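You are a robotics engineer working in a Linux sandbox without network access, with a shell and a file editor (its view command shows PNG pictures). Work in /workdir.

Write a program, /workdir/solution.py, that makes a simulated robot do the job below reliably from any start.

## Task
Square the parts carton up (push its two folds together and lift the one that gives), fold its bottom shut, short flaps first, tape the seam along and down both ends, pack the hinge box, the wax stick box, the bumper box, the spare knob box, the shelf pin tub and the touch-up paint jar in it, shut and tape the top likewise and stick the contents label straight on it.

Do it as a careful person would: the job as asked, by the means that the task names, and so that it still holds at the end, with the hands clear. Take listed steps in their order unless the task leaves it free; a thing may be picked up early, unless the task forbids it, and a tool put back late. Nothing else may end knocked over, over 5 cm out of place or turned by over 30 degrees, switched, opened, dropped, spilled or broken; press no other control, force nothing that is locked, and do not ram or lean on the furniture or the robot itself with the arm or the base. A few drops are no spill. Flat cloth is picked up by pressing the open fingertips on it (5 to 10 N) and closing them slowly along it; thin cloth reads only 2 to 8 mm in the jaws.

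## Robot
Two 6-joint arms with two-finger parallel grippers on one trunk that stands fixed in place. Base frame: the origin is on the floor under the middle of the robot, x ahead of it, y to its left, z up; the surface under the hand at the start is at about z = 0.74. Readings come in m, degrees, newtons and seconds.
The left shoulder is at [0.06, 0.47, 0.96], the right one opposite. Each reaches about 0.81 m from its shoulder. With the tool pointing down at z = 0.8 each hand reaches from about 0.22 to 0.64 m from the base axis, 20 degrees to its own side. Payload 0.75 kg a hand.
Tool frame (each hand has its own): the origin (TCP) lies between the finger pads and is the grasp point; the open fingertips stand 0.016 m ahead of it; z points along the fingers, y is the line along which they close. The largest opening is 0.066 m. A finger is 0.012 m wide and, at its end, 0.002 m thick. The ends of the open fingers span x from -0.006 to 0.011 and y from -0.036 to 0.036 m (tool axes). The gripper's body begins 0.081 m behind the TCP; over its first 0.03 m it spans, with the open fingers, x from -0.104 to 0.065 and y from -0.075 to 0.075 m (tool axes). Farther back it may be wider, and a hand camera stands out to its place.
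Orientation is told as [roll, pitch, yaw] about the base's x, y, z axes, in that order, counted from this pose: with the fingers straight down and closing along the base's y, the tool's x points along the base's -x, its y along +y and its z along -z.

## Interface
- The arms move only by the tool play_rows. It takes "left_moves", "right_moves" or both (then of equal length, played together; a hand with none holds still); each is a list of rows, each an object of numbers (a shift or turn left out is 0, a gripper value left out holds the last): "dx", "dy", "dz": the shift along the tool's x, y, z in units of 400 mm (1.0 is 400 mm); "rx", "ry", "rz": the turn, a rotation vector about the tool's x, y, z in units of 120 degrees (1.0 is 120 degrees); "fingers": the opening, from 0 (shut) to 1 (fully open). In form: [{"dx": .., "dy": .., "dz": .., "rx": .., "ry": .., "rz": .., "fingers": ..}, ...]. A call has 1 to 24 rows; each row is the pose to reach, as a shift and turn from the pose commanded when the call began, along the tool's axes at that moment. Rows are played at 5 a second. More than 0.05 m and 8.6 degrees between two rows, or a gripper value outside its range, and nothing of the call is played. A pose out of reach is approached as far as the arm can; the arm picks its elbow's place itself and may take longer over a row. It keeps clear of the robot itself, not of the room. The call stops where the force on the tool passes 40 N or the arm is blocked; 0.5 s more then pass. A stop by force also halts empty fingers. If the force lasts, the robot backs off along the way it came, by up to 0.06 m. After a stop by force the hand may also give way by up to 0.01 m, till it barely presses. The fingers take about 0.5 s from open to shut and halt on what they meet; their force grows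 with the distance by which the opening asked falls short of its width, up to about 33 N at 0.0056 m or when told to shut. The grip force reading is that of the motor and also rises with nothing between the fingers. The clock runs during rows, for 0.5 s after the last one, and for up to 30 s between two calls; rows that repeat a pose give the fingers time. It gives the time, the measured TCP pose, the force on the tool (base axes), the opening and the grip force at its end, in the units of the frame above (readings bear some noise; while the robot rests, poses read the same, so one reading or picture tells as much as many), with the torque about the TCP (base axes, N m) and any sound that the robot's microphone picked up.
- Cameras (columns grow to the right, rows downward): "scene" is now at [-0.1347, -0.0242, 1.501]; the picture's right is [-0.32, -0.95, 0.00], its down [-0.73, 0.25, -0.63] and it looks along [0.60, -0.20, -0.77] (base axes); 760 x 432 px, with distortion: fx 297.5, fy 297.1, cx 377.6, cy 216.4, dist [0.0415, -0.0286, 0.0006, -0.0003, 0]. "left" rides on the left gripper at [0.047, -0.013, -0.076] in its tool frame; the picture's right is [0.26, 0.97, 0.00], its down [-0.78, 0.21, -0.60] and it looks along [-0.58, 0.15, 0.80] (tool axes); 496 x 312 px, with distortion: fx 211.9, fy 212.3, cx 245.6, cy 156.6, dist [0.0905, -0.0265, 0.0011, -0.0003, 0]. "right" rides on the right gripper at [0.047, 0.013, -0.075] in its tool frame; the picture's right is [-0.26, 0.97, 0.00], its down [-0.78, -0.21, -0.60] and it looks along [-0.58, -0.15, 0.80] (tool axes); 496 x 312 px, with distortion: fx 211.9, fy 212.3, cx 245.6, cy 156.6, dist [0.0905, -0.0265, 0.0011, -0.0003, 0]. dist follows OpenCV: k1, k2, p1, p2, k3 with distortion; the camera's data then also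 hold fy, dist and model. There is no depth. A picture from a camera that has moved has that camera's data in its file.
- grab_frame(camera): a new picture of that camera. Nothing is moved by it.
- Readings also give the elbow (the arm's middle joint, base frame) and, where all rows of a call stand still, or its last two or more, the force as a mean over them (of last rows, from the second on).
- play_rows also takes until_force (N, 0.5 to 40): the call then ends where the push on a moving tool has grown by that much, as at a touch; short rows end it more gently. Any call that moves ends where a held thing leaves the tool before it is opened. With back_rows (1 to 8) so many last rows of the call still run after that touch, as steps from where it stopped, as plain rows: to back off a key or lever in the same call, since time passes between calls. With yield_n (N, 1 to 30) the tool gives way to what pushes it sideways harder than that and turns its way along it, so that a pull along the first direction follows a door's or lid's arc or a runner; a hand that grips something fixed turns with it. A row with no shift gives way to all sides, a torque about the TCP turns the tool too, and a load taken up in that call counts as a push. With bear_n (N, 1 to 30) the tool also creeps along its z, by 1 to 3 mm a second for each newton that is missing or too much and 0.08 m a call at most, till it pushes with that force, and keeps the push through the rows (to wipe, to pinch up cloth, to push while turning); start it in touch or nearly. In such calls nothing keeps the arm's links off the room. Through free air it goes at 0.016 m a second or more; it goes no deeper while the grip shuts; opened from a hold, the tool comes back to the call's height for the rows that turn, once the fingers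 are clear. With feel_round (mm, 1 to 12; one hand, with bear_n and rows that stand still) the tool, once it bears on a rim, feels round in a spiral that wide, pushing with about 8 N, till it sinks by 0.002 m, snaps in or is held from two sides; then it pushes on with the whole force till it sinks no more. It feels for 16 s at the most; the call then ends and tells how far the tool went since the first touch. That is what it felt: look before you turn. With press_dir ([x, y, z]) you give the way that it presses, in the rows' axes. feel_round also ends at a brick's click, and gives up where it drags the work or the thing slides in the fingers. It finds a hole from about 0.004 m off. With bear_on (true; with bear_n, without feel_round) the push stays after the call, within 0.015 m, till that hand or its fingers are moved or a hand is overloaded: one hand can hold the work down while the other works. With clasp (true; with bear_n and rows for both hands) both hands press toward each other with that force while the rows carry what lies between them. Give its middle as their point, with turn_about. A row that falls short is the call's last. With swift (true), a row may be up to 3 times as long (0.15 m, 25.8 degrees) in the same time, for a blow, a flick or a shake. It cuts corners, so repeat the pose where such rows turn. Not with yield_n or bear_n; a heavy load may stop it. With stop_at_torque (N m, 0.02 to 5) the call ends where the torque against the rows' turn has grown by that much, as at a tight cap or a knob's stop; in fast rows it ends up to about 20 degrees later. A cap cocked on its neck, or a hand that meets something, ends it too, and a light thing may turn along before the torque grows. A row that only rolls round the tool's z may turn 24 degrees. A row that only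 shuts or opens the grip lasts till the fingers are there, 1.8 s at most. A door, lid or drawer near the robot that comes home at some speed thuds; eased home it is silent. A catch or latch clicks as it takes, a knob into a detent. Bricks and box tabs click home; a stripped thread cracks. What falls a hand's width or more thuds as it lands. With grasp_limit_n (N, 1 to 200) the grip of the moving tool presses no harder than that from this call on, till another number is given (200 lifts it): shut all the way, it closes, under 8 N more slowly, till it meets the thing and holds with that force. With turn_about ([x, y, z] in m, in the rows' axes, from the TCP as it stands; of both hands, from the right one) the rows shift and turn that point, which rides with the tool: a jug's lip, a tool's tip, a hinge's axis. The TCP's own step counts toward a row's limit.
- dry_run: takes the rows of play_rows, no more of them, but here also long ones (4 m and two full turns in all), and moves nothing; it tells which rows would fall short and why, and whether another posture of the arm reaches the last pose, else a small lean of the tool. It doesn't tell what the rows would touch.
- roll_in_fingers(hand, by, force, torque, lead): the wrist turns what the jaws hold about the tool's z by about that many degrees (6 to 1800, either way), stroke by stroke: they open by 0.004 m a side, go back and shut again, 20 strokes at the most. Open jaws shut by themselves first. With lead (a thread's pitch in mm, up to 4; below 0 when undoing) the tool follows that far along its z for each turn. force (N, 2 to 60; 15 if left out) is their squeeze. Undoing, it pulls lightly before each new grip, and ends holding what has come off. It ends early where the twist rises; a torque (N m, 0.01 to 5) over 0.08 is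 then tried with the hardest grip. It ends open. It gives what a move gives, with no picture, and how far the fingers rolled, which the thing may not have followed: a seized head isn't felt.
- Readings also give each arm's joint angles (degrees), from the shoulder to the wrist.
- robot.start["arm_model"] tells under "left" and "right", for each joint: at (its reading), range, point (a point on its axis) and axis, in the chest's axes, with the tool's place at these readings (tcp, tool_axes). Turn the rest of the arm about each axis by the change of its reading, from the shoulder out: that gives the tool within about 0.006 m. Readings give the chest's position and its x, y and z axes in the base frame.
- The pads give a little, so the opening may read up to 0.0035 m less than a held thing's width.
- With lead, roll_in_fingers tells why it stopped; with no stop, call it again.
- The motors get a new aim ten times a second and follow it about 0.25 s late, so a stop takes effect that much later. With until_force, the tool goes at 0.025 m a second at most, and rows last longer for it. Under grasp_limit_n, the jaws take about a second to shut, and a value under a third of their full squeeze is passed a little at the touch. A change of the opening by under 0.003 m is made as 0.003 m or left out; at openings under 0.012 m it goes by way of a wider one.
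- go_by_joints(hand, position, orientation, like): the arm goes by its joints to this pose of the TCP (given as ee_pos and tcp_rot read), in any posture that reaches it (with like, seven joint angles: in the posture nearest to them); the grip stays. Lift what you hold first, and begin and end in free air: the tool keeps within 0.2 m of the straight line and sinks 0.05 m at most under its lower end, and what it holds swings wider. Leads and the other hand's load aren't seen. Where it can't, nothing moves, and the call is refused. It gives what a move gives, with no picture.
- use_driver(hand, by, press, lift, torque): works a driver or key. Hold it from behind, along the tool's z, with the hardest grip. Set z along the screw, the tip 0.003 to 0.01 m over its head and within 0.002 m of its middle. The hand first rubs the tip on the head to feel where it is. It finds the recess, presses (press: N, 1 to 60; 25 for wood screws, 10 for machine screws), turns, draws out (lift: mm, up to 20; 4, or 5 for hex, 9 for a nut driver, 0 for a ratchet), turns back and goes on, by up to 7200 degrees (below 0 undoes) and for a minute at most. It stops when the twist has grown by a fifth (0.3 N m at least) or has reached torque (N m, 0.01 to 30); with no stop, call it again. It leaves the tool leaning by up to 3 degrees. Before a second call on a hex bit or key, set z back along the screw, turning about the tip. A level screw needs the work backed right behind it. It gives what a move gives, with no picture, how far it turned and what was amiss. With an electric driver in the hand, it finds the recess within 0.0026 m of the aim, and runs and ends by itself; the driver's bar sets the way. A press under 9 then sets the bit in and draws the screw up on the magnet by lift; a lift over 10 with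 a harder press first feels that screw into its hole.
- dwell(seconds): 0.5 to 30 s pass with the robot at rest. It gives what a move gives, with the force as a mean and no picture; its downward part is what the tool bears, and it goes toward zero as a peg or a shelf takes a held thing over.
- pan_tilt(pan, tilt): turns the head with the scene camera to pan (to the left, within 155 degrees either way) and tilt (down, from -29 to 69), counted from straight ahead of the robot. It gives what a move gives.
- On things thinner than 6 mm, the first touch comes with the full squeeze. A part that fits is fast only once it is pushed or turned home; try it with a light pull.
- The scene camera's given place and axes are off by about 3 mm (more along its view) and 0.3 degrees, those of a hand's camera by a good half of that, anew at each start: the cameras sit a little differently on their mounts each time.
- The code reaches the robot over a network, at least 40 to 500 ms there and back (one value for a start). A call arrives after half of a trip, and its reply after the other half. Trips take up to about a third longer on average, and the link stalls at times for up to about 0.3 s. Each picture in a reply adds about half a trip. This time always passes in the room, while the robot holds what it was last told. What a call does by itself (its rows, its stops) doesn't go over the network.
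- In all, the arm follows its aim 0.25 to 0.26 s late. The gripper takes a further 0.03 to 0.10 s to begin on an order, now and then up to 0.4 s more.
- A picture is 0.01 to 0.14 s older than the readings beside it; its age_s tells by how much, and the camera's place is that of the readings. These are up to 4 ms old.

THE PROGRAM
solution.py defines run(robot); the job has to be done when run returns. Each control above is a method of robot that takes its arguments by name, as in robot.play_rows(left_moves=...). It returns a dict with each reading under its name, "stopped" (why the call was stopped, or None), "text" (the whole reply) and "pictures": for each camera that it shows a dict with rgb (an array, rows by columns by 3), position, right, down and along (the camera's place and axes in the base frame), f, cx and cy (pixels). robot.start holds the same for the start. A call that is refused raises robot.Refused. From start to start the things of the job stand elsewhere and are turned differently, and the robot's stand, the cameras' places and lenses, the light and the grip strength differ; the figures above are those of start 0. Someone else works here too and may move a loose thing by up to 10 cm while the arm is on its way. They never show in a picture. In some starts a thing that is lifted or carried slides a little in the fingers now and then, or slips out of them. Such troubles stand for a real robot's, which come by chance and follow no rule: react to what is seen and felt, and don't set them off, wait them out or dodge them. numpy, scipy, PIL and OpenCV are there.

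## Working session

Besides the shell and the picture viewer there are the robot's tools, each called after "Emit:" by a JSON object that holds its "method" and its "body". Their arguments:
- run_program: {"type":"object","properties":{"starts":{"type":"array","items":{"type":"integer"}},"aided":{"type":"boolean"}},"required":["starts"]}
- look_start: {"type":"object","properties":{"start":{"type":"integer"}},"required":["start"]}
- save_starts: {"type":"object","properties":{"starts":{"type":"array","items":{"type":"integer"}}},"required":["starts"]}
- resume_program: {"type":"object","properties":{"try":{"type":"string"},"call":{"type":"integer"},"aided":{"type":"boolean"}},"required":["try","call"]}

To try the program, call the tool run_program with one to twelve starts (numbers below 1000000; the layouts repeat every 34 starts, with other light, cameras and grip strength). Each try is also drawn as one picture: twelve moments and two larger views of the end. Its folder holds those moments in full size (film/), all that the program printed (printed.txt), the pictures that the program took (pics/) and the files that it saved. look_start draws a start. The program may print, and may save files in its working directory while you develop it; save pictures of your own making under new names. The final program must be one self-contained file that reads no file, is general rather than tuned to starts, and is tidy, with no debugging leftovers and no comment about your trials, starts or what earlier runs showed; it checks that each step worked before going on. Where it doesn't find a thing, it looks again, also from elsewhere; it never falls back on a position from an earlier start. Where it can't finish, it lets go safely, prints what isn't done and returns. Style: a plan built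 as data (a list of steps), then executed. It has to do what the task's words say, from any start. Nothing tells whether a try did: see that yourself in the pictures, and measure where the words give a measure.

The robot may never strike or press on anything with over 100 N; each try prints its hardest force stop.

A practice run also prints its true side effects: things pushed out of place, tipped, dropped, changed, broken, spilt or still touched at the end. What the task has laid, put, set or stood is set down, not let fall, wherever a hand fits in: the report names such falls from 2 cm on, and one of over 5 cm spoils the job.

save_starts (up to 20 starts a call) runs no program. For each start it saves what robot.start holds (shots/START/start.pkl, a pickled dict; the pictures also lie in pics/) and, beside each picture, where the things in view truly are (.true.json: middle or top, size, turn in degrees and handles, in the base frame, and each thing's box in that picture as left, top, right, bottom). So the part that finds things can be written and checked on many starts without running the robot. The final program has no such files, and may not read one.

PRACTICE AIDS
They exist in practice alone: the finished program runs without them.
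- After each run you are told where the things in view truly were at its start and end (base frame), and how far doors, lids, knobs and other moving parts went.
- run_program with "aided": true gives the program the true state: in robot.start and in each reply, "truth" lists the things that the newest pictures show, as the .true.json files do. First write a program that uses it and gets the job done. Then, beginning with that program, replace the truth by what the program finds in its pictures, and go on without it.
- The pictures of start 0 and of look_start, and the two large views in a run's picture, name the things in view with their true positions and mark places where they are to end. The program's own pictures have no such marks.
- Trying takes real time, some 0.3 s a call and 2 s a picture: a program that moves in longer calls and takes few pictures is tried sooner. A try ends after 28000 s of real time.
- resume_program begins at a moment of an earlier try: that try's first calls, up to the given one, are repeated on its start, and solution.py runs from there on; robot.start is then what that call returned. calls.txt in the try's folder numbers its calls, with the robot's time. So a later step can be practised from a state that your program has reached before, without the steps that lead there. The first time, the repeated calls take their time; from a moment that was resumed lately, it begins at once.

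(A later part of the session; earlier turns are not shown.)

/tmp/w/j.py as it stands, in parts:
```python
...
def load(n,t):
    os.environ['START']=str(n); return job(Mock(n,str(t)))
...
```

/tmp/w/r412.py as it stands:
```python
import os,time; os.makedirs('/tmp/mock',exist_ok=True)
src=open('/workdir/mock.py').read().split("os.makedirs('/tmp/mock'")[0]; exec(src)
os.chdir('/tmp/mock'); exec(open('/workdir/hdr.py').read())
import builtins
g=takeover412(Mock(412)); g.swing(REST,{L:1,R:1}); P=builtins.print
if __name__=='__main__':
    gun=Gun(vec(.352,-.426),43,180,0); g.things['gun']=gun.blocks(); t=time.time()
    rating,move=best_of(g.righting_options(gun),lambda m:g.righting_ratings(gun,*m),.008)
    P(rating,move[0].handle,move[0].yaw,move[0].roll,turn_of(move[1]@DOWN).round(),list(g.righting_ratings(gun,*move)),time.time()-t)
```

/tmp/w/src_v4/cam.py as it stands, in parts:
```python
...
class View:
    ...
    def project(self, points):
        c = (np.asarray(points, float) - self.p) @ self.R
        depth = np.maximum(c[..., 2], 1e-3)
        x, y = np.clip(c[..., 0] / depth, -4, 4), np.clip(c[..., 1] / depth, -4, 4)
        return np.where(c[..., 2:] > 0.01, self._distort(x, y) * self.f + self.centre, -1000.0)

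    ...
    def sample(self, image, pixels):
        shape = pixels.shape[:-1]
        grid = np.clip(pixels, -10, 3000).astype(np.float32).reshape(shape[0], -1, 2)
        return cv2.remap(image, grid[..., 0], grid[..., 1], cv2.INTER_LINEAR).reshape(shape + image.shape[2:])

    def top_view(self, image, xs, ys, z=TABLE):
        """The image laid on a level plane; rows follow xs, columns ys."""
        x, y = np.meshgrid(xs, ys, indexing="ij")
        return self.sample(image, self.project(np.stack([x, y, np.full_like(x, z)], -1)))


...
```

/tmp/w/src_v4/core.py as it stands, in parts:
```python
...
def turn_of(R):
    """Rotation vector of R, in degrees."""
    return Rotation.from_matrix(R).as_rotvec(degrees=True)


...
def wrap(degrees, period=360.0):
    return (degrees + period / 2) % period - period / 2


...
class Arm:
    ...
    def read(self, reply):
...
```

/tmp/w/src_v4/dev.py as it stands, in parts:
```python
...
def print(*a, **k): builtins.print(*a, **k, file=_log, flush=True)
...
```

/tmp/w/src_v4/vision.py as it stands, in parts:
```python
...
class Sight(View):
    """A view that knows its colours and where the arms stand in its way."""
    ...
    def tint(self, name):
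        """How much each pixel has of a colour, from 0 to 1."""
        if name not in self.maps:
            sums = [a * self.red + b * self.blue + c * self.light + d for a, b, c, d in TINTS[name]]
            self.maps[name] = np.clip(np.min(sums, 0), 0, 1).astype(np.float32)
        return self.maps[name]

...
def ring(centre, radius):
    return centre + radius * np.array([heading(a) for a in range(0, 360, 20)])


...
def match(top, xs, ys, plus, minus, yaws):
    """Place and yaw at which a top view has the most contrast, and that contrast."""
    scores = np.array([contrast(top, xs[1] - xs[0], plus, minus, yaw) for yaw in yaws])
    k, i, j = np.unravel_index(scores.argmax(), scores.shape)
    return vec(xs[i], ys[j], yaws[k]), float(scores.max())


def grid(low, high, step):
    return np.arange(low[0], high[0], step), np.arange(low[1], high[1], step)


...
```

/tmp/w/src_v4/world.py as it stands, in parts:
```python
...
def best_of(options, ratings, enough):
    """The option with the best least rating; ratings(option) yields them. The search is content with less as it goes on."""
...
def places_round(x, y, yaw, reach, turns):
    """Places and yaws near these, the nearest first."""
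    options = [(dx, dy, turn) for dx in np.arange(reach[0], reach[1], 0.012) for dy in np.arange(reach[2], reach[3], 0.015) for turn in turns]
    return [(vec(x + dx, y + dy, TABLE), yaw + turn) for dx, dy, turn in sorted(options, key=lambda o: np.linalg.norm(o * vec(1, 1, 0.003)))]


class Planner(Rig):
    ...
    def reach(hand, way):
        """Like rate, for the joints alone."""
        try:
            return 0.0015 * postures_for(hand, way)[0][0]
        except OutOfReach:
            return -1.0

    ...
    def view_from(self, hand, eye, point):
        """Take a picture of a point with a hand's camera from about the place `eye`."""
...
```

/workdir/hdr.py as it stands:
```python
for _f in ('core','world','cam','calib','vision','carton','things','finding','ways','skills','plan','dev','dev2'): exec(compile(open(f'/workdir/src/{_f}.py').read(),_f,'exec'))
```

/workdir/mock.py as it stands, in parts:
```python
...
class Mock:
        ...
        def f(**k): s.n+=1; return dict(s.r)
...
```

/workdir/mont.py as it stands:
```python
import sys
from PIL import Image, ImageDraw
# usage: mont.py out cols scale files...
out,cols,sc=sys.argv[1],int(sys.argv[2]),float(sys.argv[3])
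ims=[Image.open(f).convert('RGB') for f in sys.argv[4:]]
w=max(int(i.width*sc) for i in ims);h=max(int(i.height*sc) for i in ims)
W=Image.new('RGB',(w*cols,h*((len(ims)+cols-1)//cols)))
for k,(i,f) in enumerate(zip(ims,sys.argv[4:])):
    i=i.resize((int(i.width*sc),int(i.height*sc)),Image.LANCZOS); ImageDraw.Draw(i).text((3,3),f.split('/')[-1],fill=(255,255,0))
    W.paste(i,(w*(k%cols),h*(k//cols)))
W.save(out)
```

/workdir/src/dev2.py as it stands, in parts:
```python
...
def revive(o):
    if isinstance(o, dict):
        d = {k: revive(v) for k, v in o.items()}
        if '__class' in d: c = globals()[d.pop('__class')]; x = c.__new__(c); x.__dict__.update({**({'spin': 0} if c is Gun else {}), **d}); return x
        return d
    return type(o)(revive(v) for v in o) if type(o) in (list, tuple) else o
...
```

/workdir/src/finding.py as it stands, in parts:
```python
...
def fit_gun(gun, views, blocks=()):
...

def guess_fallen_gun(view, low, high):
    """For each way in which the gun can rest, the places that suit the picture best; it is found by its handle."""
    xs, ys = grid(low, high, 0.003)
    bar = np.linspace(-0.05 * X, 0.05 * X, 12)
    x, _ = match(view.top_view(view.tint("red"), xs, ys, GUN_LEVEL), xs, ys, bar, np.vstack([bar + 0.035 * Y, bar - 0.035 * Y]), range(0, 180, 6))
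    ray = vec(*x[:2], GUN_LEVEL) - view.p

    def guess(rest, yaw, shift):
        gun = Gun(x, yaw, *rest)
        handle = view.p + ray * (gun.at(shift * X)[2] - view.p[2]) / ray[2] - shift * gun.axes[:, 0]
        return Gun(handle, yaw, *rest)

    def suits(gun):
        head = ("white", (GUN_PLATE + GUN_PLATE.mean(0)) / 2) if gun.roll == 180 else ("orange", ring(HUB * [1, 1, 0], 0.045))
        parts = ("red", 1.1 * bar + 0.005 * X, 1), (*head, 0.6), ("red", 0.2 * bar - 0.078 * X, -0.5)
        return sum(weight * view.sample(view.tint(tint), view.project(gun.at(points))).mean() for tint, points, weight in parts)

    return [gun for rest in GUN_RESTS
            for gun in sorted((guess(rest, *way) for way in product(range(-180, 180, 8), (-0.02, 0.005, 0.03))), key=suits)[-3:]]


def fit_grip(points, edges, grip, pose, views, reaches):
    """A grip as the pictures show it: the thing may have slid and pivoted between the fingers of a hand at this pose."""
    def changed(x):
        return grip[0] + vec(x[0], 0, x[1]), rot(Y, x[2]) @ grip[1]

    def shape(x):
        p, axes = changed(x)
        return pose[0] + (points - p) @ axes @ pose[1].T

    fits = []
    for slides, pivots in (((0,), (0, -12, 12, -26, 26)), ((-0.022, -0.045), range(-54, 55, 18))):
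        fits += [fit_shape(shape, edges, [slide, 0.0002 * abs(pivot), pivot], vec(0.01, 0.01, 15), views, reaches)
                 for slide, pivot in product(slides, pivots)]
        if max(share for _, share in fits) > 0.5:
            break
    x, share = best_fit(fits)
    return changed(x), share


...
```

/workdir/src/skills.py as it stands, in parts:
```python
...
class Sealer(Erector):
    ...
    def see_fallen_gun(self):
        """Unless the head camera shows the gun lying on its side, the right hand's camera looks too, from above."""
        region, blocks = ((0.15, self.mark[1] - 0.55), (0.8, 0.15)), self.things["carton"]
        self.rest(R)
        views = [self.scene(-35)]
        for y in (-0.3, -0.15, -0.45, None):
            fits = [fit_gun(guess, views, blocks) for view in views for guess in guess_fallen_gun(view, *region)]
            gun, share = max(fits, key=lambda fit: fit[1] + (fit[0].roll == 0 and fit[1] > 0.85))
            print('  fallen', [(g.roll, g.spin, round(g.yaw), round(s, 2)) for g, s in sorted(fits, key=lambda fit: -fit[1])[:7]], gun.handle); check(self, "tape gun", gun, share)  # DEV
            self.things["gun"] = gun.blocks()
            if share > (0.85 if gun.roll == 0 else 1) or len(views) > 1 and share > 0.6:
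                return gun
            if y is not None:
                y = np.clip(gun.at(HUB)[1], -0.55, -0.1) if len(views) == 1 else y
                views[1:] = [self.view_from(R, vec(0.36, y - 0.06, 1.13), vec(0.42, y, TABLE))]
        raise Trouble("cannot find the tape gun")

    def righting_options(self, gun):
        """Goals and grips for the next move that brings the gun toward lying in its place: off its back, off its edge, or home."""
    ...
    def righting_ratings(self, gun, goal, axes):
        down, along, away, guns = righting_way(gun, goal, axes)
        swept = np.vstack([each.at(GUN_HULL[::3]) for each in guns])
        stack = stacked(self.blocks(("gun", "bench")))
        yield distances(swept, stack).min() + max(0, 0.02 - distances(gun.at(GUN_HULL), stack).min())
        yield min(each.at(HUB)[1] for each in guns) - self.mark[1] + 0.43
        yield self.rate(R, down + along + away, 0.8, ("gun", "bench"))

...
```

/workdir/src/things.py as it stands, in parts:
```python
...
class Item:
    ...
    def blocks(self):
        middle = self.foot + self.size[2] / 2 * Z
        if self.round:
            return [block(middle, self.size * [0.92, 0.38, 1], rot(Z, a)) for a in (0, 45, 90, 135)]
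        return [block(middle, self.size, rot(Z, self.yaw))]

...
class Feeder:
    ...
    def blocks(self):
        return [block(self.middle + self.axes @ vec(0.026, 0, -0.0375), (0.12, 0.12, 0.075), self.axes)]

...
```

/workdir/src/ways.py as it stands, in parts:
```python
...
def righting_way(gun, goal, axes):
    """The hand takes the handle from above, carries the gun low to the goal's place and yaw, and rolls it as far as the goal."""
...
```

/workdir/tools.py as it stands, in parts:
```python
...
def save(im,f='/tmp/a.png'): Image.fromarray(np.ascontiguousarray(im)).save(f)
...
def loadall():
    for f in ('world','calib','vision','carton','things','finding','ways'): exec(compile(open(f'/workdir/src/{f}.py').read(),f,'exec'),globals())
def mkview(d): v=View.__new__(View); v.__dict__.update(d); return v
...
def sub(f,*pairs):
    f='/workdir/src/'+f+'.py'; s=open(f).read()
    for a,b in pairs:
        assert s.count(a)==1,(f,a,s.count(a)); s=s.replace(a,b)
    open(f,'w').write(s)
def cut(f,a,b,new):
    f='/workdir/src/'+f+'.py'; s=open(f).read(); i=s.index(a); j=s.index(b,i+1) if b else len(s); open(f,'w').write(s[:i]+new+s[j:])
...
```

```bash
cd /workdir; for s in 311 312 313 314 315 316 317 318 319 320 321 322; do echo "== $s"; sed -n '/LET GO/,$p' runs/120_start$s/log.txt | grep "LET GO\|Trouble\|righting\|fallen\|see tape\|stopped\|  gun 0" | cut -c1-150 | awk '{k=$0; sub(/\), \(.*\)\]/,")]",k); print k}' | head -9; done; sed -n 186,238p src/world.py
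```

```text
== 311
LET GO True 0.0 [ 0.536  -0.5721  0.8823]
Trouble: practice: the gun was let go
  fallen [(0, 0, -58, 0.39)] [
#359 see tape gun  [0.39]
  fallen [(-90, -21, -152, 0.24), (-90, -21, -150, 0.23), (90, 7, -144, 0.23), (-90, -21, -157, 0.23), (90, 7, -144, 0.21), (180, 47, 116, 0.21), (0, 
#362 see tape gun [45. 85.] -214 [0.24]
  fallen [(0, 0, -58, 0.39), (0, 0, -61, 0.34), (-90, 47, -41, 0.32), (-90, 47, -41, 0.32), (90, 7, 136, 0.3), (0, 0, -59, 0.29), (-90, 47, -23, 0.29)
#365 see tape gun  [0.39]
  fallen [(0, 0, -61, 0.34)] [
== 312
LET GO False 0.0 [ 0.3069 -0.0049  1.1877]
Trouble: practice: the gun was let go
  fallen [(180, 47, -50, 0.24), (180, 47, -50, 0.24), (180, 47, -32, 0.12), (-90, -21, -80, 0.07), (90, 7, 19, 0.06), (-90, 47, 13, 0.02), (-90, 47, -
#429 see tape gun  [0.24]
  fallen [(-90, 47, -153, 0.4), (-90, 47, -153, 0.39), (-90, 47, -152, 0.3), (180, 47, -19, 0.16), (180, 47, -17, 0.13), (180, 47, -30, 0.13), (180, 4
#432 see tape gun  [0.4]
  fallen [(180, 47, -50, 0.12), (180, 47, -50, 0.12), (180, 47, -37, 0.08), (-90, 47, -172, 0.06), (180, 47, 42, 0.06), (90, 7, 3, 0.04), (-90, 47, -1
#435 see tape gun  [0.12]
  fallen [(180, 47, -50, 0.14), (180, 47, -50, 0.14), (-90, 47, -92, 0.11), (-90, 47, -77, 0.09), (180, 47, -24, 0.09), (-90, -21, -79, 0.08), (90, 7,
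== 313
LET GO True 0.2 [ 0.5083 -0.4882  0.8952]
Trouble: practice: the gun was let go
  fallen [(-90, -21, 66, 0.89), (-90, -21, 66, 0.89), (-90, -21, 66, 0.89), (0, 0, 61, 0.67), (180, 47, -94, 0.55), (90, 7, 49, 0.55), (180, 47, -114,
#349 see tape gun  [0.89]
  fallen [(-90, -21, 65, 0.8), (-90, -21, 66, 0.79), (-90, -21, 66, 0.79), (-90, -21, 66, 0.79), (90, 7, 74, 0.53), (90, 7, 75, 0.51), (0, 0, 59, 0.51
#352 see tape gun [2. 2.] 0 [0.8]
  fallen [(-90, -21, 66, 0.91), (-90, -21, 66, 0.91), (-90, -21, 66, 0.89), (0, 0, 61, 0.69), (180, 47, -93, 0.55), (180, 47, -102, 0.55), (90, 7, 73,
#361 see tape gun  [0.91]
  fallen [(-90, -21, 66, 0.81), (-90, -21, 66, 0.81), (-90, -21, 66, 0.81), (-90, -21, 66, 0.8), (-90, -21, 66, 0.8), (0, 0, 60, 0.53), (90, 7, 74, 0.
== 314
LET GO False 0.1 [ 0.3235 -0.0135  1.1891]
Trouble: practice: the gun was let go
  fallen [(180, 47, -54, 0.31), (180, 47, -53, 0.3), (-90, -21, 11, 0.24), (90, 7, 17, 0.21), (90, 7, 22, 0.19), (-90, -21, 18, 0.18), (-90, 47, -1, 0
#418 see tape gun  [0.31]
  fallen [(-90, -21, 11, 0.24), (180, 47, -75, 0.2), (180, 47, -54, 0.19), (180, 47, -53, 0.18), (90, 7, 17, 0.18), (180, 47, -72, 0.17), (-90, 47, -1
#421 see tape gun  [0.24]
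  fallen [(-90, -21, 11, 0.24), (180, 47, -53, 0.19), (90, 7, 154, 0.19), (90, 7, 156, 0.19), (180, 47, -54, 0.18), (180, 47, 47, 0.17), (90, 7, 17, 0
#424 see tape gun  [0.24]
  fallen [(-90, -21, 11, 0.24), (90, 7, 17, 0.18), (180, 47, -54, 0.17), (180, 47, -53, 0.16), (-90, -21, 18, 0.16), (90, 7, 22, 0.15), (-90, 47, -1, 
== 315
LET GO True 0.4 [ 0.5074 -0.4784  0.9471]
Trouble: practice: the gun was let go
  fallen [(-90, 47, 90, 0.84), (-90, 47, 90, 0.84), (-90, 47, 89, 0.82), (90, 7, -55, 0.51), (0, 0, -53, 0.47), (90, 7, -57, 0.47), (90, 7, -56, 0.44)
#350 see tape gun  [0.84]
  fallen [(-90, 47, 91, 0.79), (-90, 47, 91, 0.79), (-90, 47, 91, 0.78), (90, 7, -55, 0.51), (0, 0, -53, 0.47), (90, 7, -56, 0.44), (90, 7, -56, 0.44)
#353 see tape gun [ 3. -2.] 3 [0.79]
  fallen [(-90, 47, 89, 0.84), (-90, 47, 90, 0.84), (-90, 47, 90, 0.84), (90, 7, -57, 0.49), (90, 7, -56, 0.47), (90, 7, -57, 0.47), (180, 47, -15, 0.
#362 see tape gun  [0.84]
  fallen [(-90, 47, 91, 0.78), (-90, 47, 91, 0.78), (-90, 47, 91, 0.77), (90, 7, -55, 0.51), (90, 7, -57, 0.49), (90, 7, -56, 0.44), (0, 0, -74, 0.42)
== 316
LET GO False 0.25 [ 0.3452 -0.0378  1.1906]
Trouble: practice: the gun was let go
  fallen [(90, 7, 11, 0.21), (180, 47, -48, 0.2), (-90, -21, 16, 0.16), (-90, -21, 15, 0.15), (180, 47, -46, 0.14), (90, 7, 17, 0.14), (90, 7, 21, 0.1
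#447 see tape gun  [0.21]
  fallen [(90, 7, 11, 0.21), (180, 47, 97, 0.16), (-90, -21, 13, 0.16), (-90, -21, 16, 0.16), (90, 7, 17, 0.14), (180, 47, -48, 0.13), (90, 7, 8, 0.11
#451 see tape gun  [0.21]
  fallen [(90, 7, 11, 0.21), (-90, -21, 13, 0.16), (-90, -21, 16, 0.16), (180, 47, 97, 0.14), (90, 7, 17, 0.14), (180, 47, -48, 0.11), (90, 7, 21, 0.1
#454 see tape gun  [0.21]
  fallen [(90, 7, 11, 0.21), (180, 47, 48, 0.17), (180, 47, 48, 0.17), (-90, -21, 15, 0.15), (-90, -21, 16, 0.14), (90, 7, 17, 0.12), (180, 47, 42, 0.
== 317
LET GO True 0.55 [ 0.485  -0.4799  0.9044]
Trouble: practice: the gun was let go
  fallen [(180, 47, 19, 0.48)]
#346 see tape gun  [0.48]
  fallen [(180, 47, 19, 0.23), (-90, 47, 78, 0.22), (180, 47, 17, 0.2), (-90, -21, -83, 0.2), (90, 7, -73, 0.17), (-90, 47, 78, 0.17), (90, 7, -58, 0.
#349 see tape gun  [0.23]
  fallen [(180, 47, 11, 0.18), (180, 47, 18, 0.17), (-90, 47, 85, 0.17), (0, 0, -45, 0.17), (180, 47, 22, 0.16), (90, 7, -74, 0.16), (180, 47, 18, 0.1
#352 see tape gun  [0.18]
  fallen [(180, 47, 45, 0.22), (180, 47, 19, 0.15), (180, 47, 18, 0.13), (180, 47, 13, 0.12), (180, 47, -10, 0.11), (180, 47, -11, 0.09), (-90, -21, -
== 318
LET GO False 0.4 [ 0.3544 -0.0629  1.1964]
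Trouble: practice: the gun was let go
  fallen [(90, 7, 12, 0.25), (-90, -21, 12, 0.21), (90, 7, 19, 0.18), (-90, 47, 2, 0.17), (-90, 47, -1, 0.15), (-90, 47, 4, 0.15), (-90, -21, 19, 0.14
#396 see tape gun  [0.25]
  fallen [(90, 7, 12, 0.25), (90, 7, 141, 0.24), (-90, 47, 3, 0.21), (-90, -21, 12, 0.21), (-90, 47, 2, 0.17), (-90, -21, 20, 0.15), (-90, 47, -1, 0.1
#400 see tape gun  [0.25]
  fallen [(90, 7, 12, 0.25), (-90, -21, 12, 0.21), (-90, -21, 20, 0.19), (-90, 47, 3, 0.19), (90, 7, 20, 0.18), (-90, 47, 2, 0.17), (-90, 47, -1, 0.15
#403 see tape gun  [0.25]
  fallen [(90, 7, 12, 0.21), (-90, -21, 12, 0.17), (-90, 47, 2, 0.14), (90, 7, 20, 0.13), (-90, 47, 4, 0.12), (-90, 47, -1, 0.12), (-90, -21, 19, 0.11
== 319
LET GO True 0.7 [ 0.4963 -0.4983  0.9218]
Trouble: practice: the gun was let go
  fallen [(-90, -21, 78, 0.89)] 
#340 see tape gun [-2.  0.] -0 [0.89]
  fallen [(-90, -21, 78, 0.78), (-90, -21, 78, 0.76), (-90, -21, 78, 0.76), (-90, -21, 78, 0.76), (-90, -21, 78, 0.75), (0, 0, 73, 0.48), (0, 0, 73, 0
#343 see tape gun [-1. -0.] 0 [0.78]
  fallen [(-90, -21, 78, 0.91)]
#352 see tape gun [-1.  1.] 0 [0.91]
  fallen [(-90, -21, 78, 0.76), (-90, -21, 78, 0.76), (-90, -21, 78, 0.76), (-90, -21, 78, 0.76), (-90, -21, 78, 0.76), (0, 0, 73, 0.48), (0, 0, 73, 0
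== 320
LET GO False 0.6 [ 0.3862 -0.0947  1.2137]
Trouble: practice: the gun was let go
  fallen [(-90, -21, 23, 0.28), (90, 7, 23, 0.28), (180, 47, -52, 0.23), (-90, 47, 3, 0.2), (90, 7, 11, 0.15), (90, 7, 16, 0.15), (-90, -21, 18, 0.09)
#401 see tape gun  [0.28]
  fallen [(90, 7, 23, 0.24), (-90, -21, 23, 0.23), (-90, 47, 3, 0.2), (180, 47, -53, 0.18), (90, 7, 16, 0.17), (90, 7, 11, 0.15), (180, 47, 100, 0.11)
#405 see tape gun  [0.24]
  fallen [(-90, -21, 23, 0.28), (90, 7, 23, 0.28), (-90, 47, 3, 0.2), (90, 7, 16, 0.18), (90, 7, 11, 0.15), (180, 47, -49, 0.13), (-90, 47, -159, 0.13
#408 see tape gun  [0.28]
  fallen [(-90, -21, 23, 0.22)]
== 321
LET GO True 0.85 [ 0.5127 -0.4486  0.9346]
Trouble: practice: the gun was let go
  fallen [(-90, -21, 98, 0.82), (-90, -21, 98, 0.78), (90, 7, 102, 0.56), (90, 7, 103, 0.55), (-90, -21, 103, 0.54), (90, 7, 97, 0.5), (0, 0, 87, 0.42
#355 see tape gun [ 1. -1.] 0 [0.82]
  fallen [(-90, -21, 98, 0.73), (-90, -21, 98, 0.72), (-90, -21, 98, 0.71), (-90, -21, 98, 0.7), (-90, -21, 98, 0.7), (-90, -21, 98, 0.69), (90, 7, 10
#358 see tape gun [-1. -3.] 0 [0.73]
  fallen [(-90, -21, 99, 0.78), (-90, -21, 99, 0.78), (-90, -21, 100, 0.63), (90, 7, 102, 0.55), (90, 7, 103, 0.55), (-90, 47, 6, 0.4), (0, 0, 87, 0.4
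#367 see tape gun [ 2. -0.] 1 [0.78]
  fallen [(-90, -21, 98, 0.73), (-90, -21, 98, 0.71), (-90, -21, 98, 0.71), (-90, -21, 98, 0.71), (-90, -21, 98, 0.71), (90, 7, 100, 0.51), (90, 7, 10
== 322
LET GO False 0.85 [ 0.3984 -0.1544  1.2067]
Trouble: practice: the gun was let go
  fallen [(0, 0, 118, 0.56), (0, 0, 117, 0.55), (0, 0, 117, 0.5), (-90, -21, 133, 0.48), (-90, 47, 88, 0.47), (-90, 47, 89, 0.46), (-90, 47, 91, 0.42)
#441 see tape gun  [0.56]
  fallen [(180, 47, 13, 0.22)] 
#444 see tape gun [103. 229.] -30 [0.22]
  fallen [(180, 47, 56, 0.32), (180, 47, 50, 0.29), (0, 0, 117, 0.22), (0, 0, 117, 0.22), (0, 0, 118, 0.21), (180, 47, -30, 0.19), (-90, 47, 105, 0.17
#447 see tape gun [108.  86.] 35 [0.32]
  fallen [(0, 0, 117, 0.23), (0, 0, 118, 0.23), (0, 0, 117, 0.21), (-90, 47, 88, 0.19), (-90, 47, 89, 0.17), (-90, -21, 133, 0.16), (180, 47, -30, 0.1
                                                         for hand, pose in zip(HANDS, poses))))
        return least

    def clearance(self, points):
        return float(distances(points, stacked(self.blocks(("bench", "carton")))).min())

    def transfer(self, hand, q, fingers=None):
        """Bring the arm to joint angles q through free air."""
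        arm = self.arm[hand]
        if fingers is not None and fingers * FULL_OPENING < arm.opening - 0.003:
            self.grip(hand, fingers, 2)
        room = self.gauge(hand, arm.opening if fingers is None else fingers * FULL_OPENING)
        for count in (0, 30, 80, 80):
            ends = [(self.balls(hand, s)[0], min(room(s), 0.03) - 0.003) for s in (arm.goal, q)]

            def fits(s):
                centres = self.balls(hand, s)[0]
                return room(s) >= min([0.03] + [least + 0.15 * np.abs(centres - end).max() for end, least in ends])

            def free(a, b):
                n = int(np.abs(self.balls(hand, a)[0] - self.balls(hand, b)[0]).max() / 0.015 + np.abs(a - b).max() / 0.2) + 2
                return all(fits(a + (b - a) * k / n) for k in sorted(range(1, n), key=lambda k: -(k & -k)))

            way = shortest_way([arm.goal, q] + list(filter(fits, way_points(hand, arm.goal, q, self.rng, count))), free)
            if way and all(self.leg(hand, b, fingers) for b in way[1:]):
                return
        raise Trouble(f"the {hand} arm finds no free way")

    def leg(self, hand, q, fingers):
        """Go straight by the joints; where the wrist is nearly straight, rows cannot tell the joints' way."""
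        path = self.swing_path(hand, q)
        bent = [abs(s[4]) > 0.2 for s in [self.arm[hand].goal] + path]
        first = 0
        while first < len(path):
            last = first + 1
            if bent[first] and bent[last]:
                while last < len(path) and bent[last + 1]:
                    last += 1
                went = self.follow({hand: path[first:last]}, {hand: fingers})
            else:
                while last < len(path) and not bent[last] and (last < first + 6 or abs(path[last - 1][4]) < 0.12):
                    last += 1
                went = self.by_joints(hand, path[last - 1])
                if went is None:
                    went = self.follow({hand: path[first:last]}, {hand: fingers})
            if not went or np.abs(self.arm[hand].q - self.arm[hand].goal).max() > 0.3:
                self.arm[hand].goal = self.arm[hand].q
                return False
            first = last
        if fingers is not None and abs(fingers * FULL_OPENING - self.arm[hand].opening) > 0.004:
            self.grip(hand, fingers, 2)
        return True
```

```bash
cd /workdir; cat > /tmp/w/vv.py <<'E'
import os,sys; os.chdir('/workdir'); exec(open('tools.py').read().split('#END')[0])
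fs=[]
for a in sys.argv[1:]:
    r,n=a.split(':'); f=glob.glob(f'runs/{r}/views/{int(n):04d}*.pkl')[0]; d=pickle.load(open(f,'rb')); o=f'/tmp/w/{r[-3:]}_{n}.png'; save(d['view']['rgb'],o); fs.append(o)
    print(a,d['truth'].get('red tape gun'))
os.system('python3 mont.py /tmp/w/m.png 3 0.9 '+' '.join(fs))
E
python3 /tmp/w/vv.py 120_start311:359 120_start311:362 120_start311:368 120_start322:441 120_start322:444 120_start322:447 120_start317:346 120_start317:349 120_start317:355
```

```text
120_start311:359 None
120_start311:362 {'name': 'red tape gun', 'centre': [0.683, -0.584, 0.827], 'size': [0.307, 0.125, 0.058], 'yaw': 62.0, 'tilt': 90, 'foot_top_z': [0.671, 0.983], 'handles': [[0.66, -0.627, 0.908]]}
120_start311:368 {'name': 'red tape gun', 'centre': [0.683, -0.584, 0.827], 'size': [0.307, 0.125, 0.058], 'yaw': 62.0, 'tilt': 90, 'foot_top_z': [0.671, 0.983], 'handles': [[0.66, -0.627, 0.908]]}
120_start322:441 None
120_start322:444 {'name': 'red tape gun', 'centre': [0.379, -0.093, 1.015], 'size': [0.307, 0.125, 0.058], 'yaw': 43.0, 'tilt': 90, 'foot_top_z': [0.859, 1.171], 'handles': [[0.343, -0.127, 1.096]]}
120_start322:447 {'name': 'red tape gun', 'centre': [0.373, -0.088, 1.015], 'size': [0.307, 0.125, 0.058], 'yaw': 21.0, 'tilt': 90, 'foot_top_z': [0.859, 1.171], 'handles': [[0.326, -0.106, 1.096]]}
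120_start317:346 None
120_start317:349 None
120_start317:355 None
```

View /tmp/w/m.png

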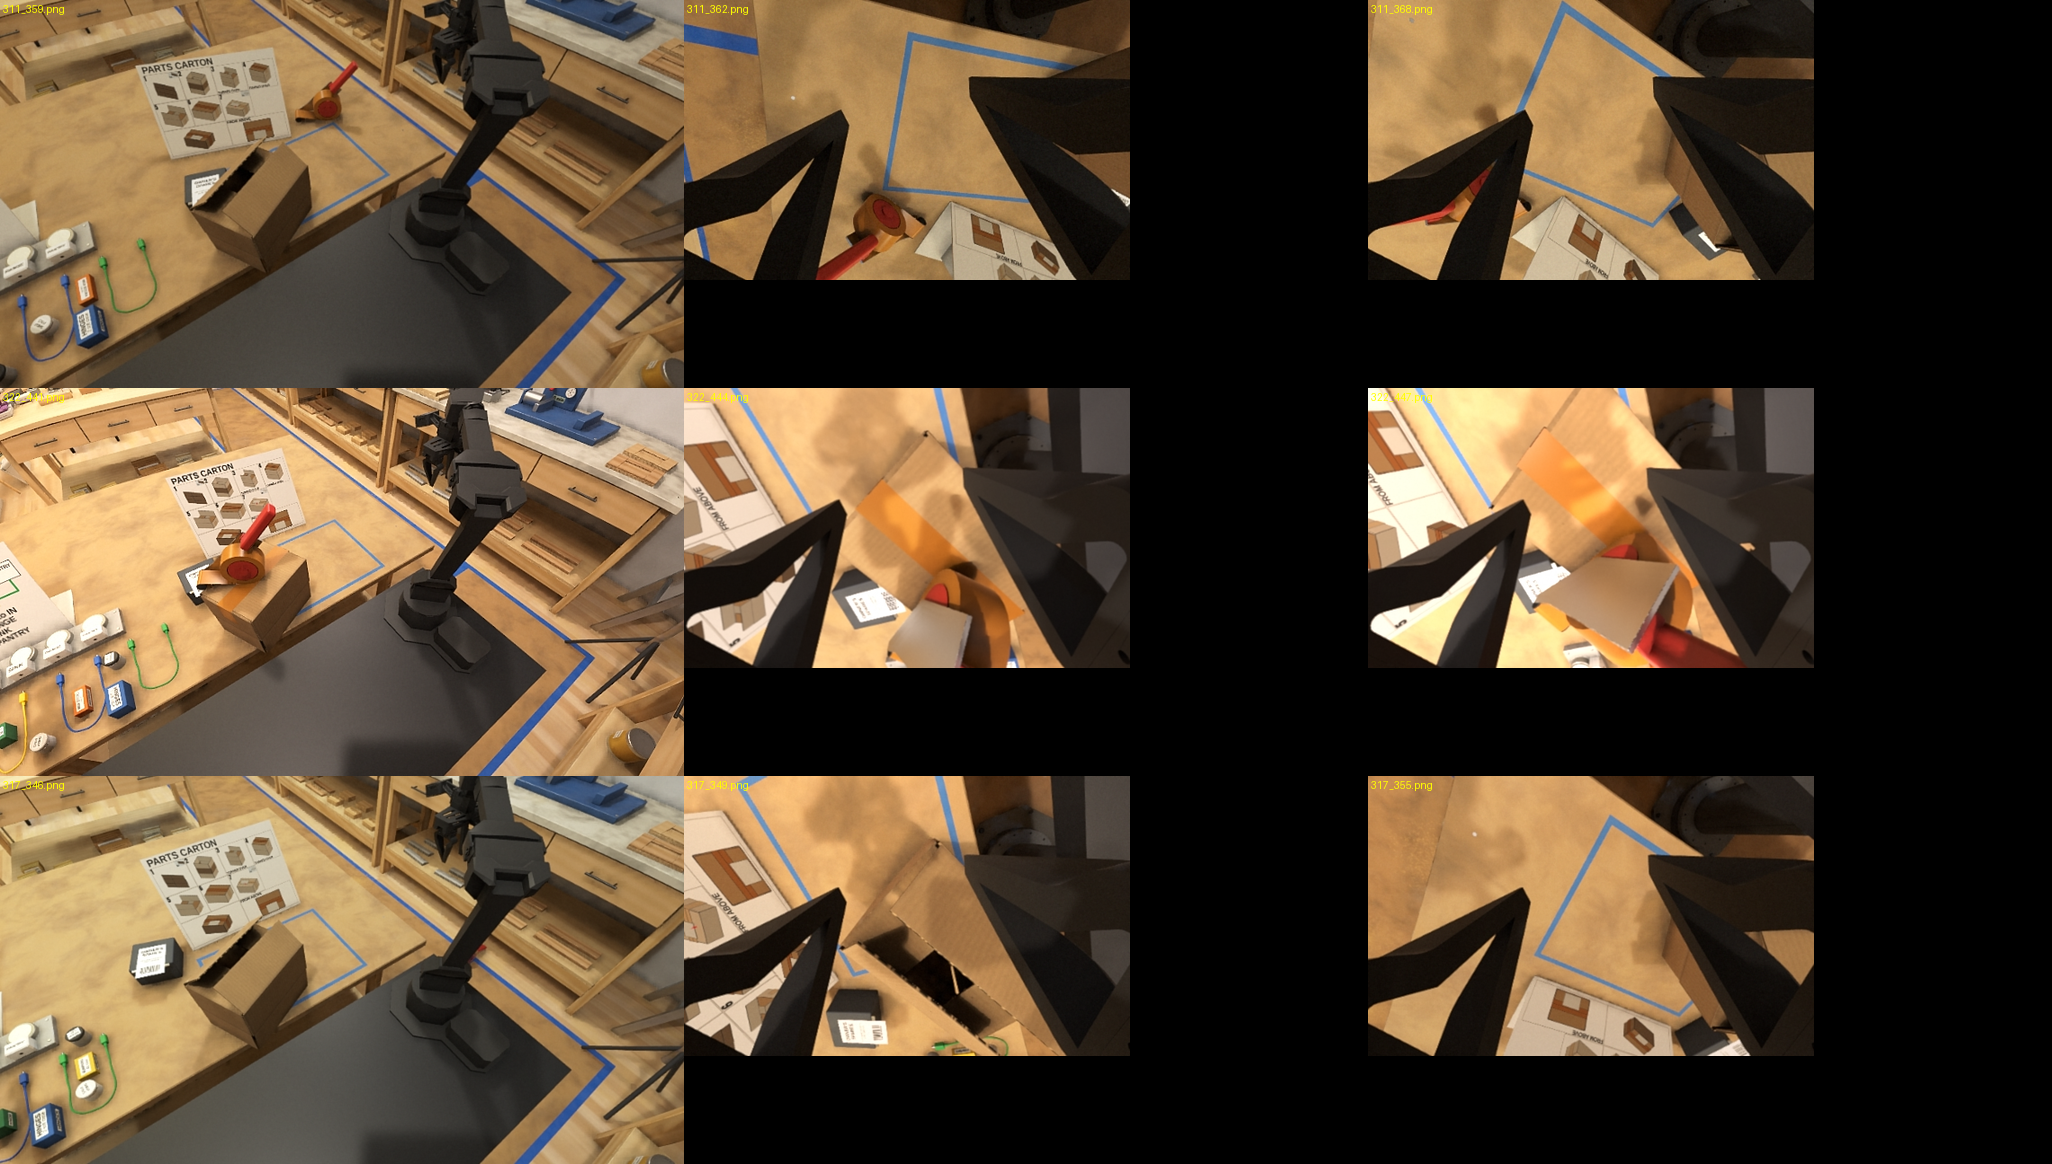

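```bash
cd /workdir; python3 - <<'E'
exec(open('tools.py').read().split('#END')[0])
cut('finding','def guess_fallen_gun','def fit_grip','''def guess_fallen_gun(view, low, high):
    """For each way in which the gun can rest, the places that suit the picture best; it is found by its handle."""
    xs, ys = grid(low, high, 0.003)
    bar = np.linspace(-0.05 * X, 0.05 * X, 12)

    def guesses(rest):
        level = Gun(low, 0, *rest).handle[2]
        x, _ = match(view.top_view(view.tint("red"), xs, ys, level), xs, ys, bar, np.vstack([bar + 0.035 * Y, bar - 0.035 * Y]), range(0, 180, 6))
        ray = vec(*x[:2], level) - view.p
        for yaw, shift in product(range(-180, 180, 8), (-0.02, 0.005, 0.03)):
            gun = Gun(x, yaw, *rest)
            yield Gun(view.p + ray * (gun.at(shift * X)[2] - view.p[2]) / ray[2] - shift * gun.axes[:, 0], yaw, *rest)

    def suits(gun):
        head = ("white", (GUN_PLATE + GUN_PLATE.mean(0)) / 2) if gun.roll == 180 else ("orange", ring(HUB * [1, 1, 0], 0.045))
        parts = ("red", 1.1 * bar + 0.005 * X, 1), (*head, 0.6), ("red", 0.2 * bar - 0.078 * X, -0.5)
        return sum(weight * view.sample(view.tint(tint), view.project(gun.at(points))).mean() for tint, points, weight in parts)

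    return [gun for rest in GUN_RESTS for gun in sorted(guesses(rest), key=suits)[-3:]]


''')
sub('skills',('''                y = np.clip(gun.at(HUB)[1], -0.55, -0.1) if len(views) == 1 else y
                views[1:] = [self.view_from(R, vec(0.36, y - 0.06, 1.13), vec(0.42, y, TABLE))]
''','''                x, y = np.clip(gun.at(HUB)[:2], (0.42, -0.55), (0.56, -0.1)) if len(views) == 1 else (0.42, y)
                views[1:] = [self.view_from(R, vec(x - 0.06, y - 0.06, 1.13), vec(x, y, TABLE))]
'''))
E
cat > /tmp/w/g5.py <<'E'
import os,sys,time; os.chdir('/workdir'); exec(open('tools.py').read().split('#END')[0]); loadall()
def sight(r,n):
    d=pickle.load(open(glob.glob(f'runs/{r}/views/{n:04d}*.pkl')[0],'rb')); return Sight(mkview(d['view']),d['balls']),d['truth'].get('red tape gun')
for r,ns in (('120_start311',(359,)),('120_start311',(359,362)),('120_start311',(359,368)),('120_start313',(349,)),('120_start313',(349,352)),('120_start315',(350,)),('120_start315',(350,353)),('120_start319',(340,343)),('120_start321',(355,358)),
             ('119_start412',(4,)),('119_start412',(4,7)),('119_start412',(20,)),('119_start412',(20,23)),('119_start412',(37,)),('119_start412',(47,)),('097_start139',(341,)),('097_start139',(341,344)),('097_start139',(341,350)),('118_start412',(63,66)),('118_start412',(21,24))):
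    S=[sight(r,n) for n in ns]; views=[s[0] for s in S]; t=time.time()
    G=[g for v in views for g in guess_fallen_gun(v,(0.15,-.92),(0.8,.15))]; t1=time.time()-t
    fits=sorted((fit_gun(g,views) for g in G),key=lambda f:-f[1]); b=fits[0][0]
    other=next(f for f in fits if (f[0].roll,f[0].spin)!=(b.roll,b.spin) or abs(wrap(f[0].yaw-b.yaw))>25)
    T=S[-1][1]; print(r,ns,(b.roll,b.spin,round(b.yaw)),b.handle.round(3),round(fits[0][1],2),'next',round(other[1],2),'true',T and (T['handles'][0],T['yaw']),f'{t1:.1f} {time.time()-t:.1f}s')
E
python3 /tmp/w/g5.py; grep -l "slipped out of the right" runs/*/log.txt runs/*/printed.txt 2>/dev/null | tr '\n' ' '
```

```text
120_start311 (359,) (-90, 47, 64) [ 0.664 -0.629  0.906] 0.88 next 0.39 true None 1.6 1.9s
120_start311 (359, 362) (-90, 47, 67) [ 0.666 -0.63   0.906] 0.86 next 0.55 true ([0.66, -0.627, 0.908], 62.0) 3.4 4.4s
120_start311 (359, 368) (-90, 47, 65) [ 0.665 -0.63   0.906] 0.9 next 0.56 true ([0.66, -0.627, 0.908], 62.0) 3.1 3.9s
120_start313 (349,) (-90, -21, 66) [ 0.588 -0.659  0.773] 0.89 next 0.67 true None 1.5 1.7s
120_start313 (349, 352) (-90, -21, 66) [ 0.588 -0.658  0.773] 0.81 next 0.58 true ([0.586, -0.66, 0.772], 65.0) 2.8 3.7s
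120_start315 (350,) (-90, 47, 90) [ 0.613 -0.472  0.906] 0.84 next 0.51 true None 1.5 1.8s
120_start315 (350, 353) (-90, 47, 91) [ 0.614 -0.472  0.906] 0.79 next 0.51 true ([0.611, -0.47, 0.908], 88.0) 2.9 3.9s
120_start319 (340, 343) (-90, -21, 78) [ 0.469 -0.649  0.773] 0.77 next 0.48 true ([0.47, -0.649, 0.772], 78.0) 3.1 4.2s
120_start321 (355, 358) (-90, -21, 98) [ 0.539 -0.596  0.773] 0.72 next 0.51 true ([0.54, -0.595, 0.772], 98.0) 3.3 4.3s
119_start412 (4,) (180, 47, 87) [ 0.347 -0.422  0.769] 0.74 next 0.5 true None 1.5 1.8s
119_start412 (4, 7) (180, 47, 90) [ 0.352 -0.426  0.769] 0.78 next 0.44 true ([0.356, -0.425, 0.761], 43.0) 3.2 4.3s
119_start412 (20,) (-90, 47, -48) [ 0.408 -0.66   0.906] 0.89 next 0.78 true ([0.408, -0.657, 0.908], -47.0) 1.7 2.0s
119_start412 (20, 23) (-90, 47, -48) [ 0.405 -0.658  0.906] 0.65 next 0.36 true ([0.408, -0.657, 0.908], -47.0) 3.3 4.4s
119_start412 (37,) (0, 0, 2) [ 0.354 -0.697  0.769] 0.98 next 0.8 true ([0.355, -0.697, 0.769], 3.0) 1.6 1.9s
119_start412 (47,) (0, 0, 9) [ 0.405 -0.766  0.769] 1.0 next 0.87 true ([0.406, -0.766, 0.769], 10.0) 1.7 2.0s
097_start139 (341,) (-90, 47, -3) [ 0.512 -0.357  0.906] 0.5 next 0.48 true None 1.4 1.7s
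097_start139 (341, 344) (-90, 47, 6) [ 0.514 -0.366  0.906] 0.38 next 0.37 true ([0.529, -0.384, 0.908], 87.0) 2.8 3.7s
097_start139 (341, 350) (-90, 47, 90) [ 0.533 -0.385  0.906] 0.74 next 0.32 true ([0.529, -0.384, 0.908], 87.0) 3.0 3.9s
118_start412 (63, 66) (180, 47, 128) [ 0.368 -0.824  0.769] 0.8 next 0.62 true ([0.372, -0.818, 0.76], 81.0) 3.1 4.1s
118_start412 (21, 24) (180, 47, 94) [ 0.234 -0.788  0.769] 0.79 next 0.38 true ([0.238, -0.781, 0.758], 46.0) 3.5 4.3s
runs/082_start5/log.txt runs/087_start1/log.txt runs/088_start37/log.txt runs/088_start41/log.txt runs/088_start43/log.txt runs/089_start34/log.txt runs/093_start139/log.txt runs/099_start121/log.txt runs/102_start58/log.txt runs/104_start154/log.txt runs/120_start319/log.txt runs/101_start27/printed.txt runs/116_start412/printed.txt 
```

```bash
cd /workdir; for r in 088_start37 088_start41 088_start43 089_start34 093_start139 099_start121 102_start58 104_start154 120_start319; do echo "== $r"; grep -B4 -A1 -m1 "slipped out of the right" runs/$r/log.txt | cut -c1-130; done; for s in 313 319; do echo; sed -n '/LET GO/,$p' runs/120_start$s/log.txt | grep "Trouble\|righting\|stopped\|  gun 0\|^==" | cut -c1-130; done
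cat > /tmp/w/r3.py <<'E'
exec(open('/tmp/w/r412.py').read().split("if __name__")[0])
st=revive(pickle.load(open(sorted(glob.glob('/workdir/cache/k311_*.pkl'),key=lambda f:float(f.split('_')[-1][:-4]))[-1],'rb')))['job']
g.things=st['things']; g.mark=st['mark']; g.gun_home=st['gun']; P(list(g.things),g.mark)
gun=Gun(vec(.664,-.629),64,-90,47); g.things['gun']=gun.blocks(); t=time.time()
rating,move=best_of(g.righting_options(gun),lambda m:g.righting_ratings(gun,*m),.008)
P(rating,move and (move[0].handle,move[0].yaw,move[0].roll,turn_of(move[1]@DOWN).round(),list(g.righting_ratings(gun,*move))),time.time()-t)
E
python3 /tmp/w/r3.py
```

```text
== 088_start37
392 r(-28,8,11) lean 44 e[ -1.   2. -10.] F[ 1.  0. -4.] o0.0281
393 r(-63,6,12) lean 28 e[ -3.   3. -11.] F[-4.  1. -0.] o0.0258
  tilt 10
   >> 397 ['heard: thud', 'stopped in row 5 (right hand): the held thing left the tool; the commanded pose is now the measured one
Trouble: something slipped out of the right hand
#404 see hinge box [1. 0.] 4 [0.93 0.96]
== 088_start41
   >> 369 ['heard: snap']
369 r(-165,6,64) lean 9 e[-2.  2. -6.] F[-2.  2. -4.] o0.0216
INJECT ('end', 1)
   >> 370 ['heard: thud, thud']
Trouble: something slipped out of the right hand
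#379 see hinge box [ 2. -1.] 5 [0.93 0.93]
== 088_start43
#705 press l p[ 0.369 -0.053  0.862] e[-1.  1.  3.] dq[ 0.1 -0.6  0.2 -0.3  0.5  0. ] F[ 2. -2. 22.] o0.065
#705  C[0.481, -0.089, 0.792] y-64 t90 lb=90 lt=90 ft=90 bt=90 lw=90 
#706 see carton at [ 0.405 -0.125] -64.0 sh 0 fl [90. 90.] err [ 2.  2. -0.] 0.6 sh 0.7 true 90 90 90 [0.91]
INJECT ('start', 2)
Trouble: something slipped out of the right hand
  fallen 0.85 [(0, 172, 0.87), (0, 172, 0.87), (0, 172, 0.87), (90, 175, 0.46), (90, 175, 0.46), (180, 173, 0.41)]
== 089_start34
   >> 743 ['heard: snap']
743 r(-163,-3,62) lean 9 e[-1.  1. -6.] F[ 0.  0. -4.] o0.0217
  tilt 8
   >> 749 ['heard: thud', 'stopped in row 6 (right hand): the held thing left the tool; the commanded pose is now the measured one
Trouble: something slipped out of the right hand
  fallen 1.0 [(0, 160, 0.61), (0, -19, 0.6), (0, -20, 0.6), (0, 156, 0.59), (0, 159, 0.58), (0, -20, 0.57)]
== 093_start139
   true   [0.0558 0.     0.0026] [-0.  -1.4 -0. ]
#347  r p[ 0.551 -0.579  0.878] e[-0. -1. -7.] dq[-0.1  1.1 -0.3 -0.2 -0.2 -0.2] F[ 1.  0. -9.] o0.0218
   true   [0.0555 0.     0.0025] [-0.  -1.6 -0. ]
   >> 350 ['stopped in row 15 (right hand): the held thing left the tool; the commanded pose is now the measured one']
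Trouble: something slipped out of the right hand
#356 see hinge box [ 3. -0.] 3 [0.93 0.93]
== 099_start121
  gun 0.0232 32.9
#319  r p[ 0.477 -0.548  0.785] e[-3.  1. -3.] dq[-0.1  0.1  0.5  0.4 -0.3 -0.1] F[ 9. -2. -4.] o0.0217
   true   [0.0522 0.     0.0041] [-0.  -2.1 -0. ]
   >> 321 ['stopped in row 5 (right hand): the held thing left the tool; the commanded pose is now the measured one']
Trouble: something slipped out of the right hand
#326 see hinge box [5. 1.] 4 TILT 90 [0.46 0.94]
== 102_start58
   >> 811 ['heard: snap']
811 r(-158,9,60) lean 11 e[-1. -0. -7.] F[-0. -1. -7.] o0.0217
  tilt 8
   >> 815 ['heard: thud', 'stopped in row 23 (right hand): the held thing left the tool; the commanded pose is now the measured on
Trouble: something slipped out of the right hand
  fallen [(-90, -21, 31, 0.86), (-90, -21, 31, 0.86), (-90, -21, 31, 0.86), (0, 0, 26, 0.67), (90, 7, 18, 0.63), (90, 7, 38, 0.62)
== 104_start154
#203 pick r p[ 0.375 -0.168  0.767] e[1. 1. 2.] dq[ 0.  -0.1 -0.2 -0.1  0.2  0.1] F[2. 1. 0.] o0.0619
  there spare knob box True
  width 0.0451
   >> 207 ['stopped in row 8 (right hand): the held thing left the tool; the commanded pose is now the measured one']
Trouble: something slipped out of the right hand
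#210 see hinge box [-2. -0.] 1 [0.88 0.93]
== 120_start319
  gun 0.0233 32.9
#392  r p[ 0.452 -0.704  0.782] e[-2.  1. -4.] dq[-0.1  0.5 -0.   0.2 -0.1  0.1] F[-2.  1. -4.] o0.0217
   true   [0.052  0.     0.0058] [-0.   0.3 -0. ]
   >> 394 ['stopped in row 6 (right hand): the held thing left the tool; the commanded pose is now the measured one']
Trouble: something slipped out of the right hand
#401 see hinge box [-2.  2.] 1 [0.75 0.95]

Trouble: practice: the gun was let go
  righting [ 0.39   -0.5046  0.7809] 21.0 -28 [  21.   14. -113.]
  gun 0.0336
  righting [ 0.4229 -0.5899  0.769 ] -1.2088968150891901 0 [   0.    0. -162.]
  gun 0.0216
  gun 0.0232 33.2
== 12 put the tape gun back t=900 real 761

Trouble: practice: the gun was let go
  righting [ 0.39   -0.6054  0.7809] 21.0 -28 [  19.   15. -100.]
  gun 0.0337
  righting [ 0.4008 -0.7145  0.769 ] 9.692472673277734 0 [   0.    0. -168.]
  gun 0.0217
  gun 0.0233 32.9
   >> 394 ['stopped in row 6 (right hand): the held thing left the tool; the commanded pose is now the measured one']
Trouble: something slipped out of the right hand
  gun 0.0231 32.6
== 12 put the tape gun back t=1165 real 918
['robot', 'bench', 'next work place', 'card', 'feeder', 'label', 'gun', 'carton', 'hinge box', 'touch-up paint jar', 'wax stick box', 'shelf pin tub', 'spare knob box', 'bumper box'] [ 0.4811 -0.344   0.74  ]
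-0.5 None 10.80374789237976
```

```bash
cd /workdir; cat >> /tmp/w/r3.py <<'E'
for lean in (0,-30,-45,-60):
  for flip in (180,0):
    out=[]
    for place,yaw in places_round(0.39,g.mark[1]-.26,-47,(-0.036,.06,-.03,.12),(0,20,-20))[::25]:
        goal=Gun(place,yaw,-28,47); axes=aim(64,137+lean,flip); out.append(np.round(list(g.righting_ratings(gun,goal,axes)),3).tolist())
    down=righting_way(gun,goal,axes)[0]
    P(lean,flip,round(g.reach(R,down),3),max(out,key=min))
E
sed -i 's/^rating,move=best_of.*$/rating,move=0,None/' /tmp/w/r3.py; python3 /tmp/w/r3.py
```

```text
['robot', 'bench', 'next work place', 'card', 'feeder', 'label', 'gun', 'carton', 'hinge box', 'touch-up paint jar', 'wax stick box', 'shelf pin tub', 'spare knob box', 'bumper box'] [ 0.4811 -0.344   0.74  ]
0 None 2.6226043701171875e-06
0 180 -1.0 [0.029, 0.138, -1.0]
0 0 -1.0 [0.029, 0.138, -1.0]
-30 180 -1.0 [0.029, 0.138, -1.0]
-30 0 -1.0 [0.029, 0.138, -1.0]
-45 180 -1.0 [0.029, 0.138, -1.0]
-45 0 -1.0 [0.029, 0.138, -1.0]
-60 180 -1.0 [0.029, 0.138, -1.0]
-60 0 -1.0 [0.029, 0.138, -1.0]
```

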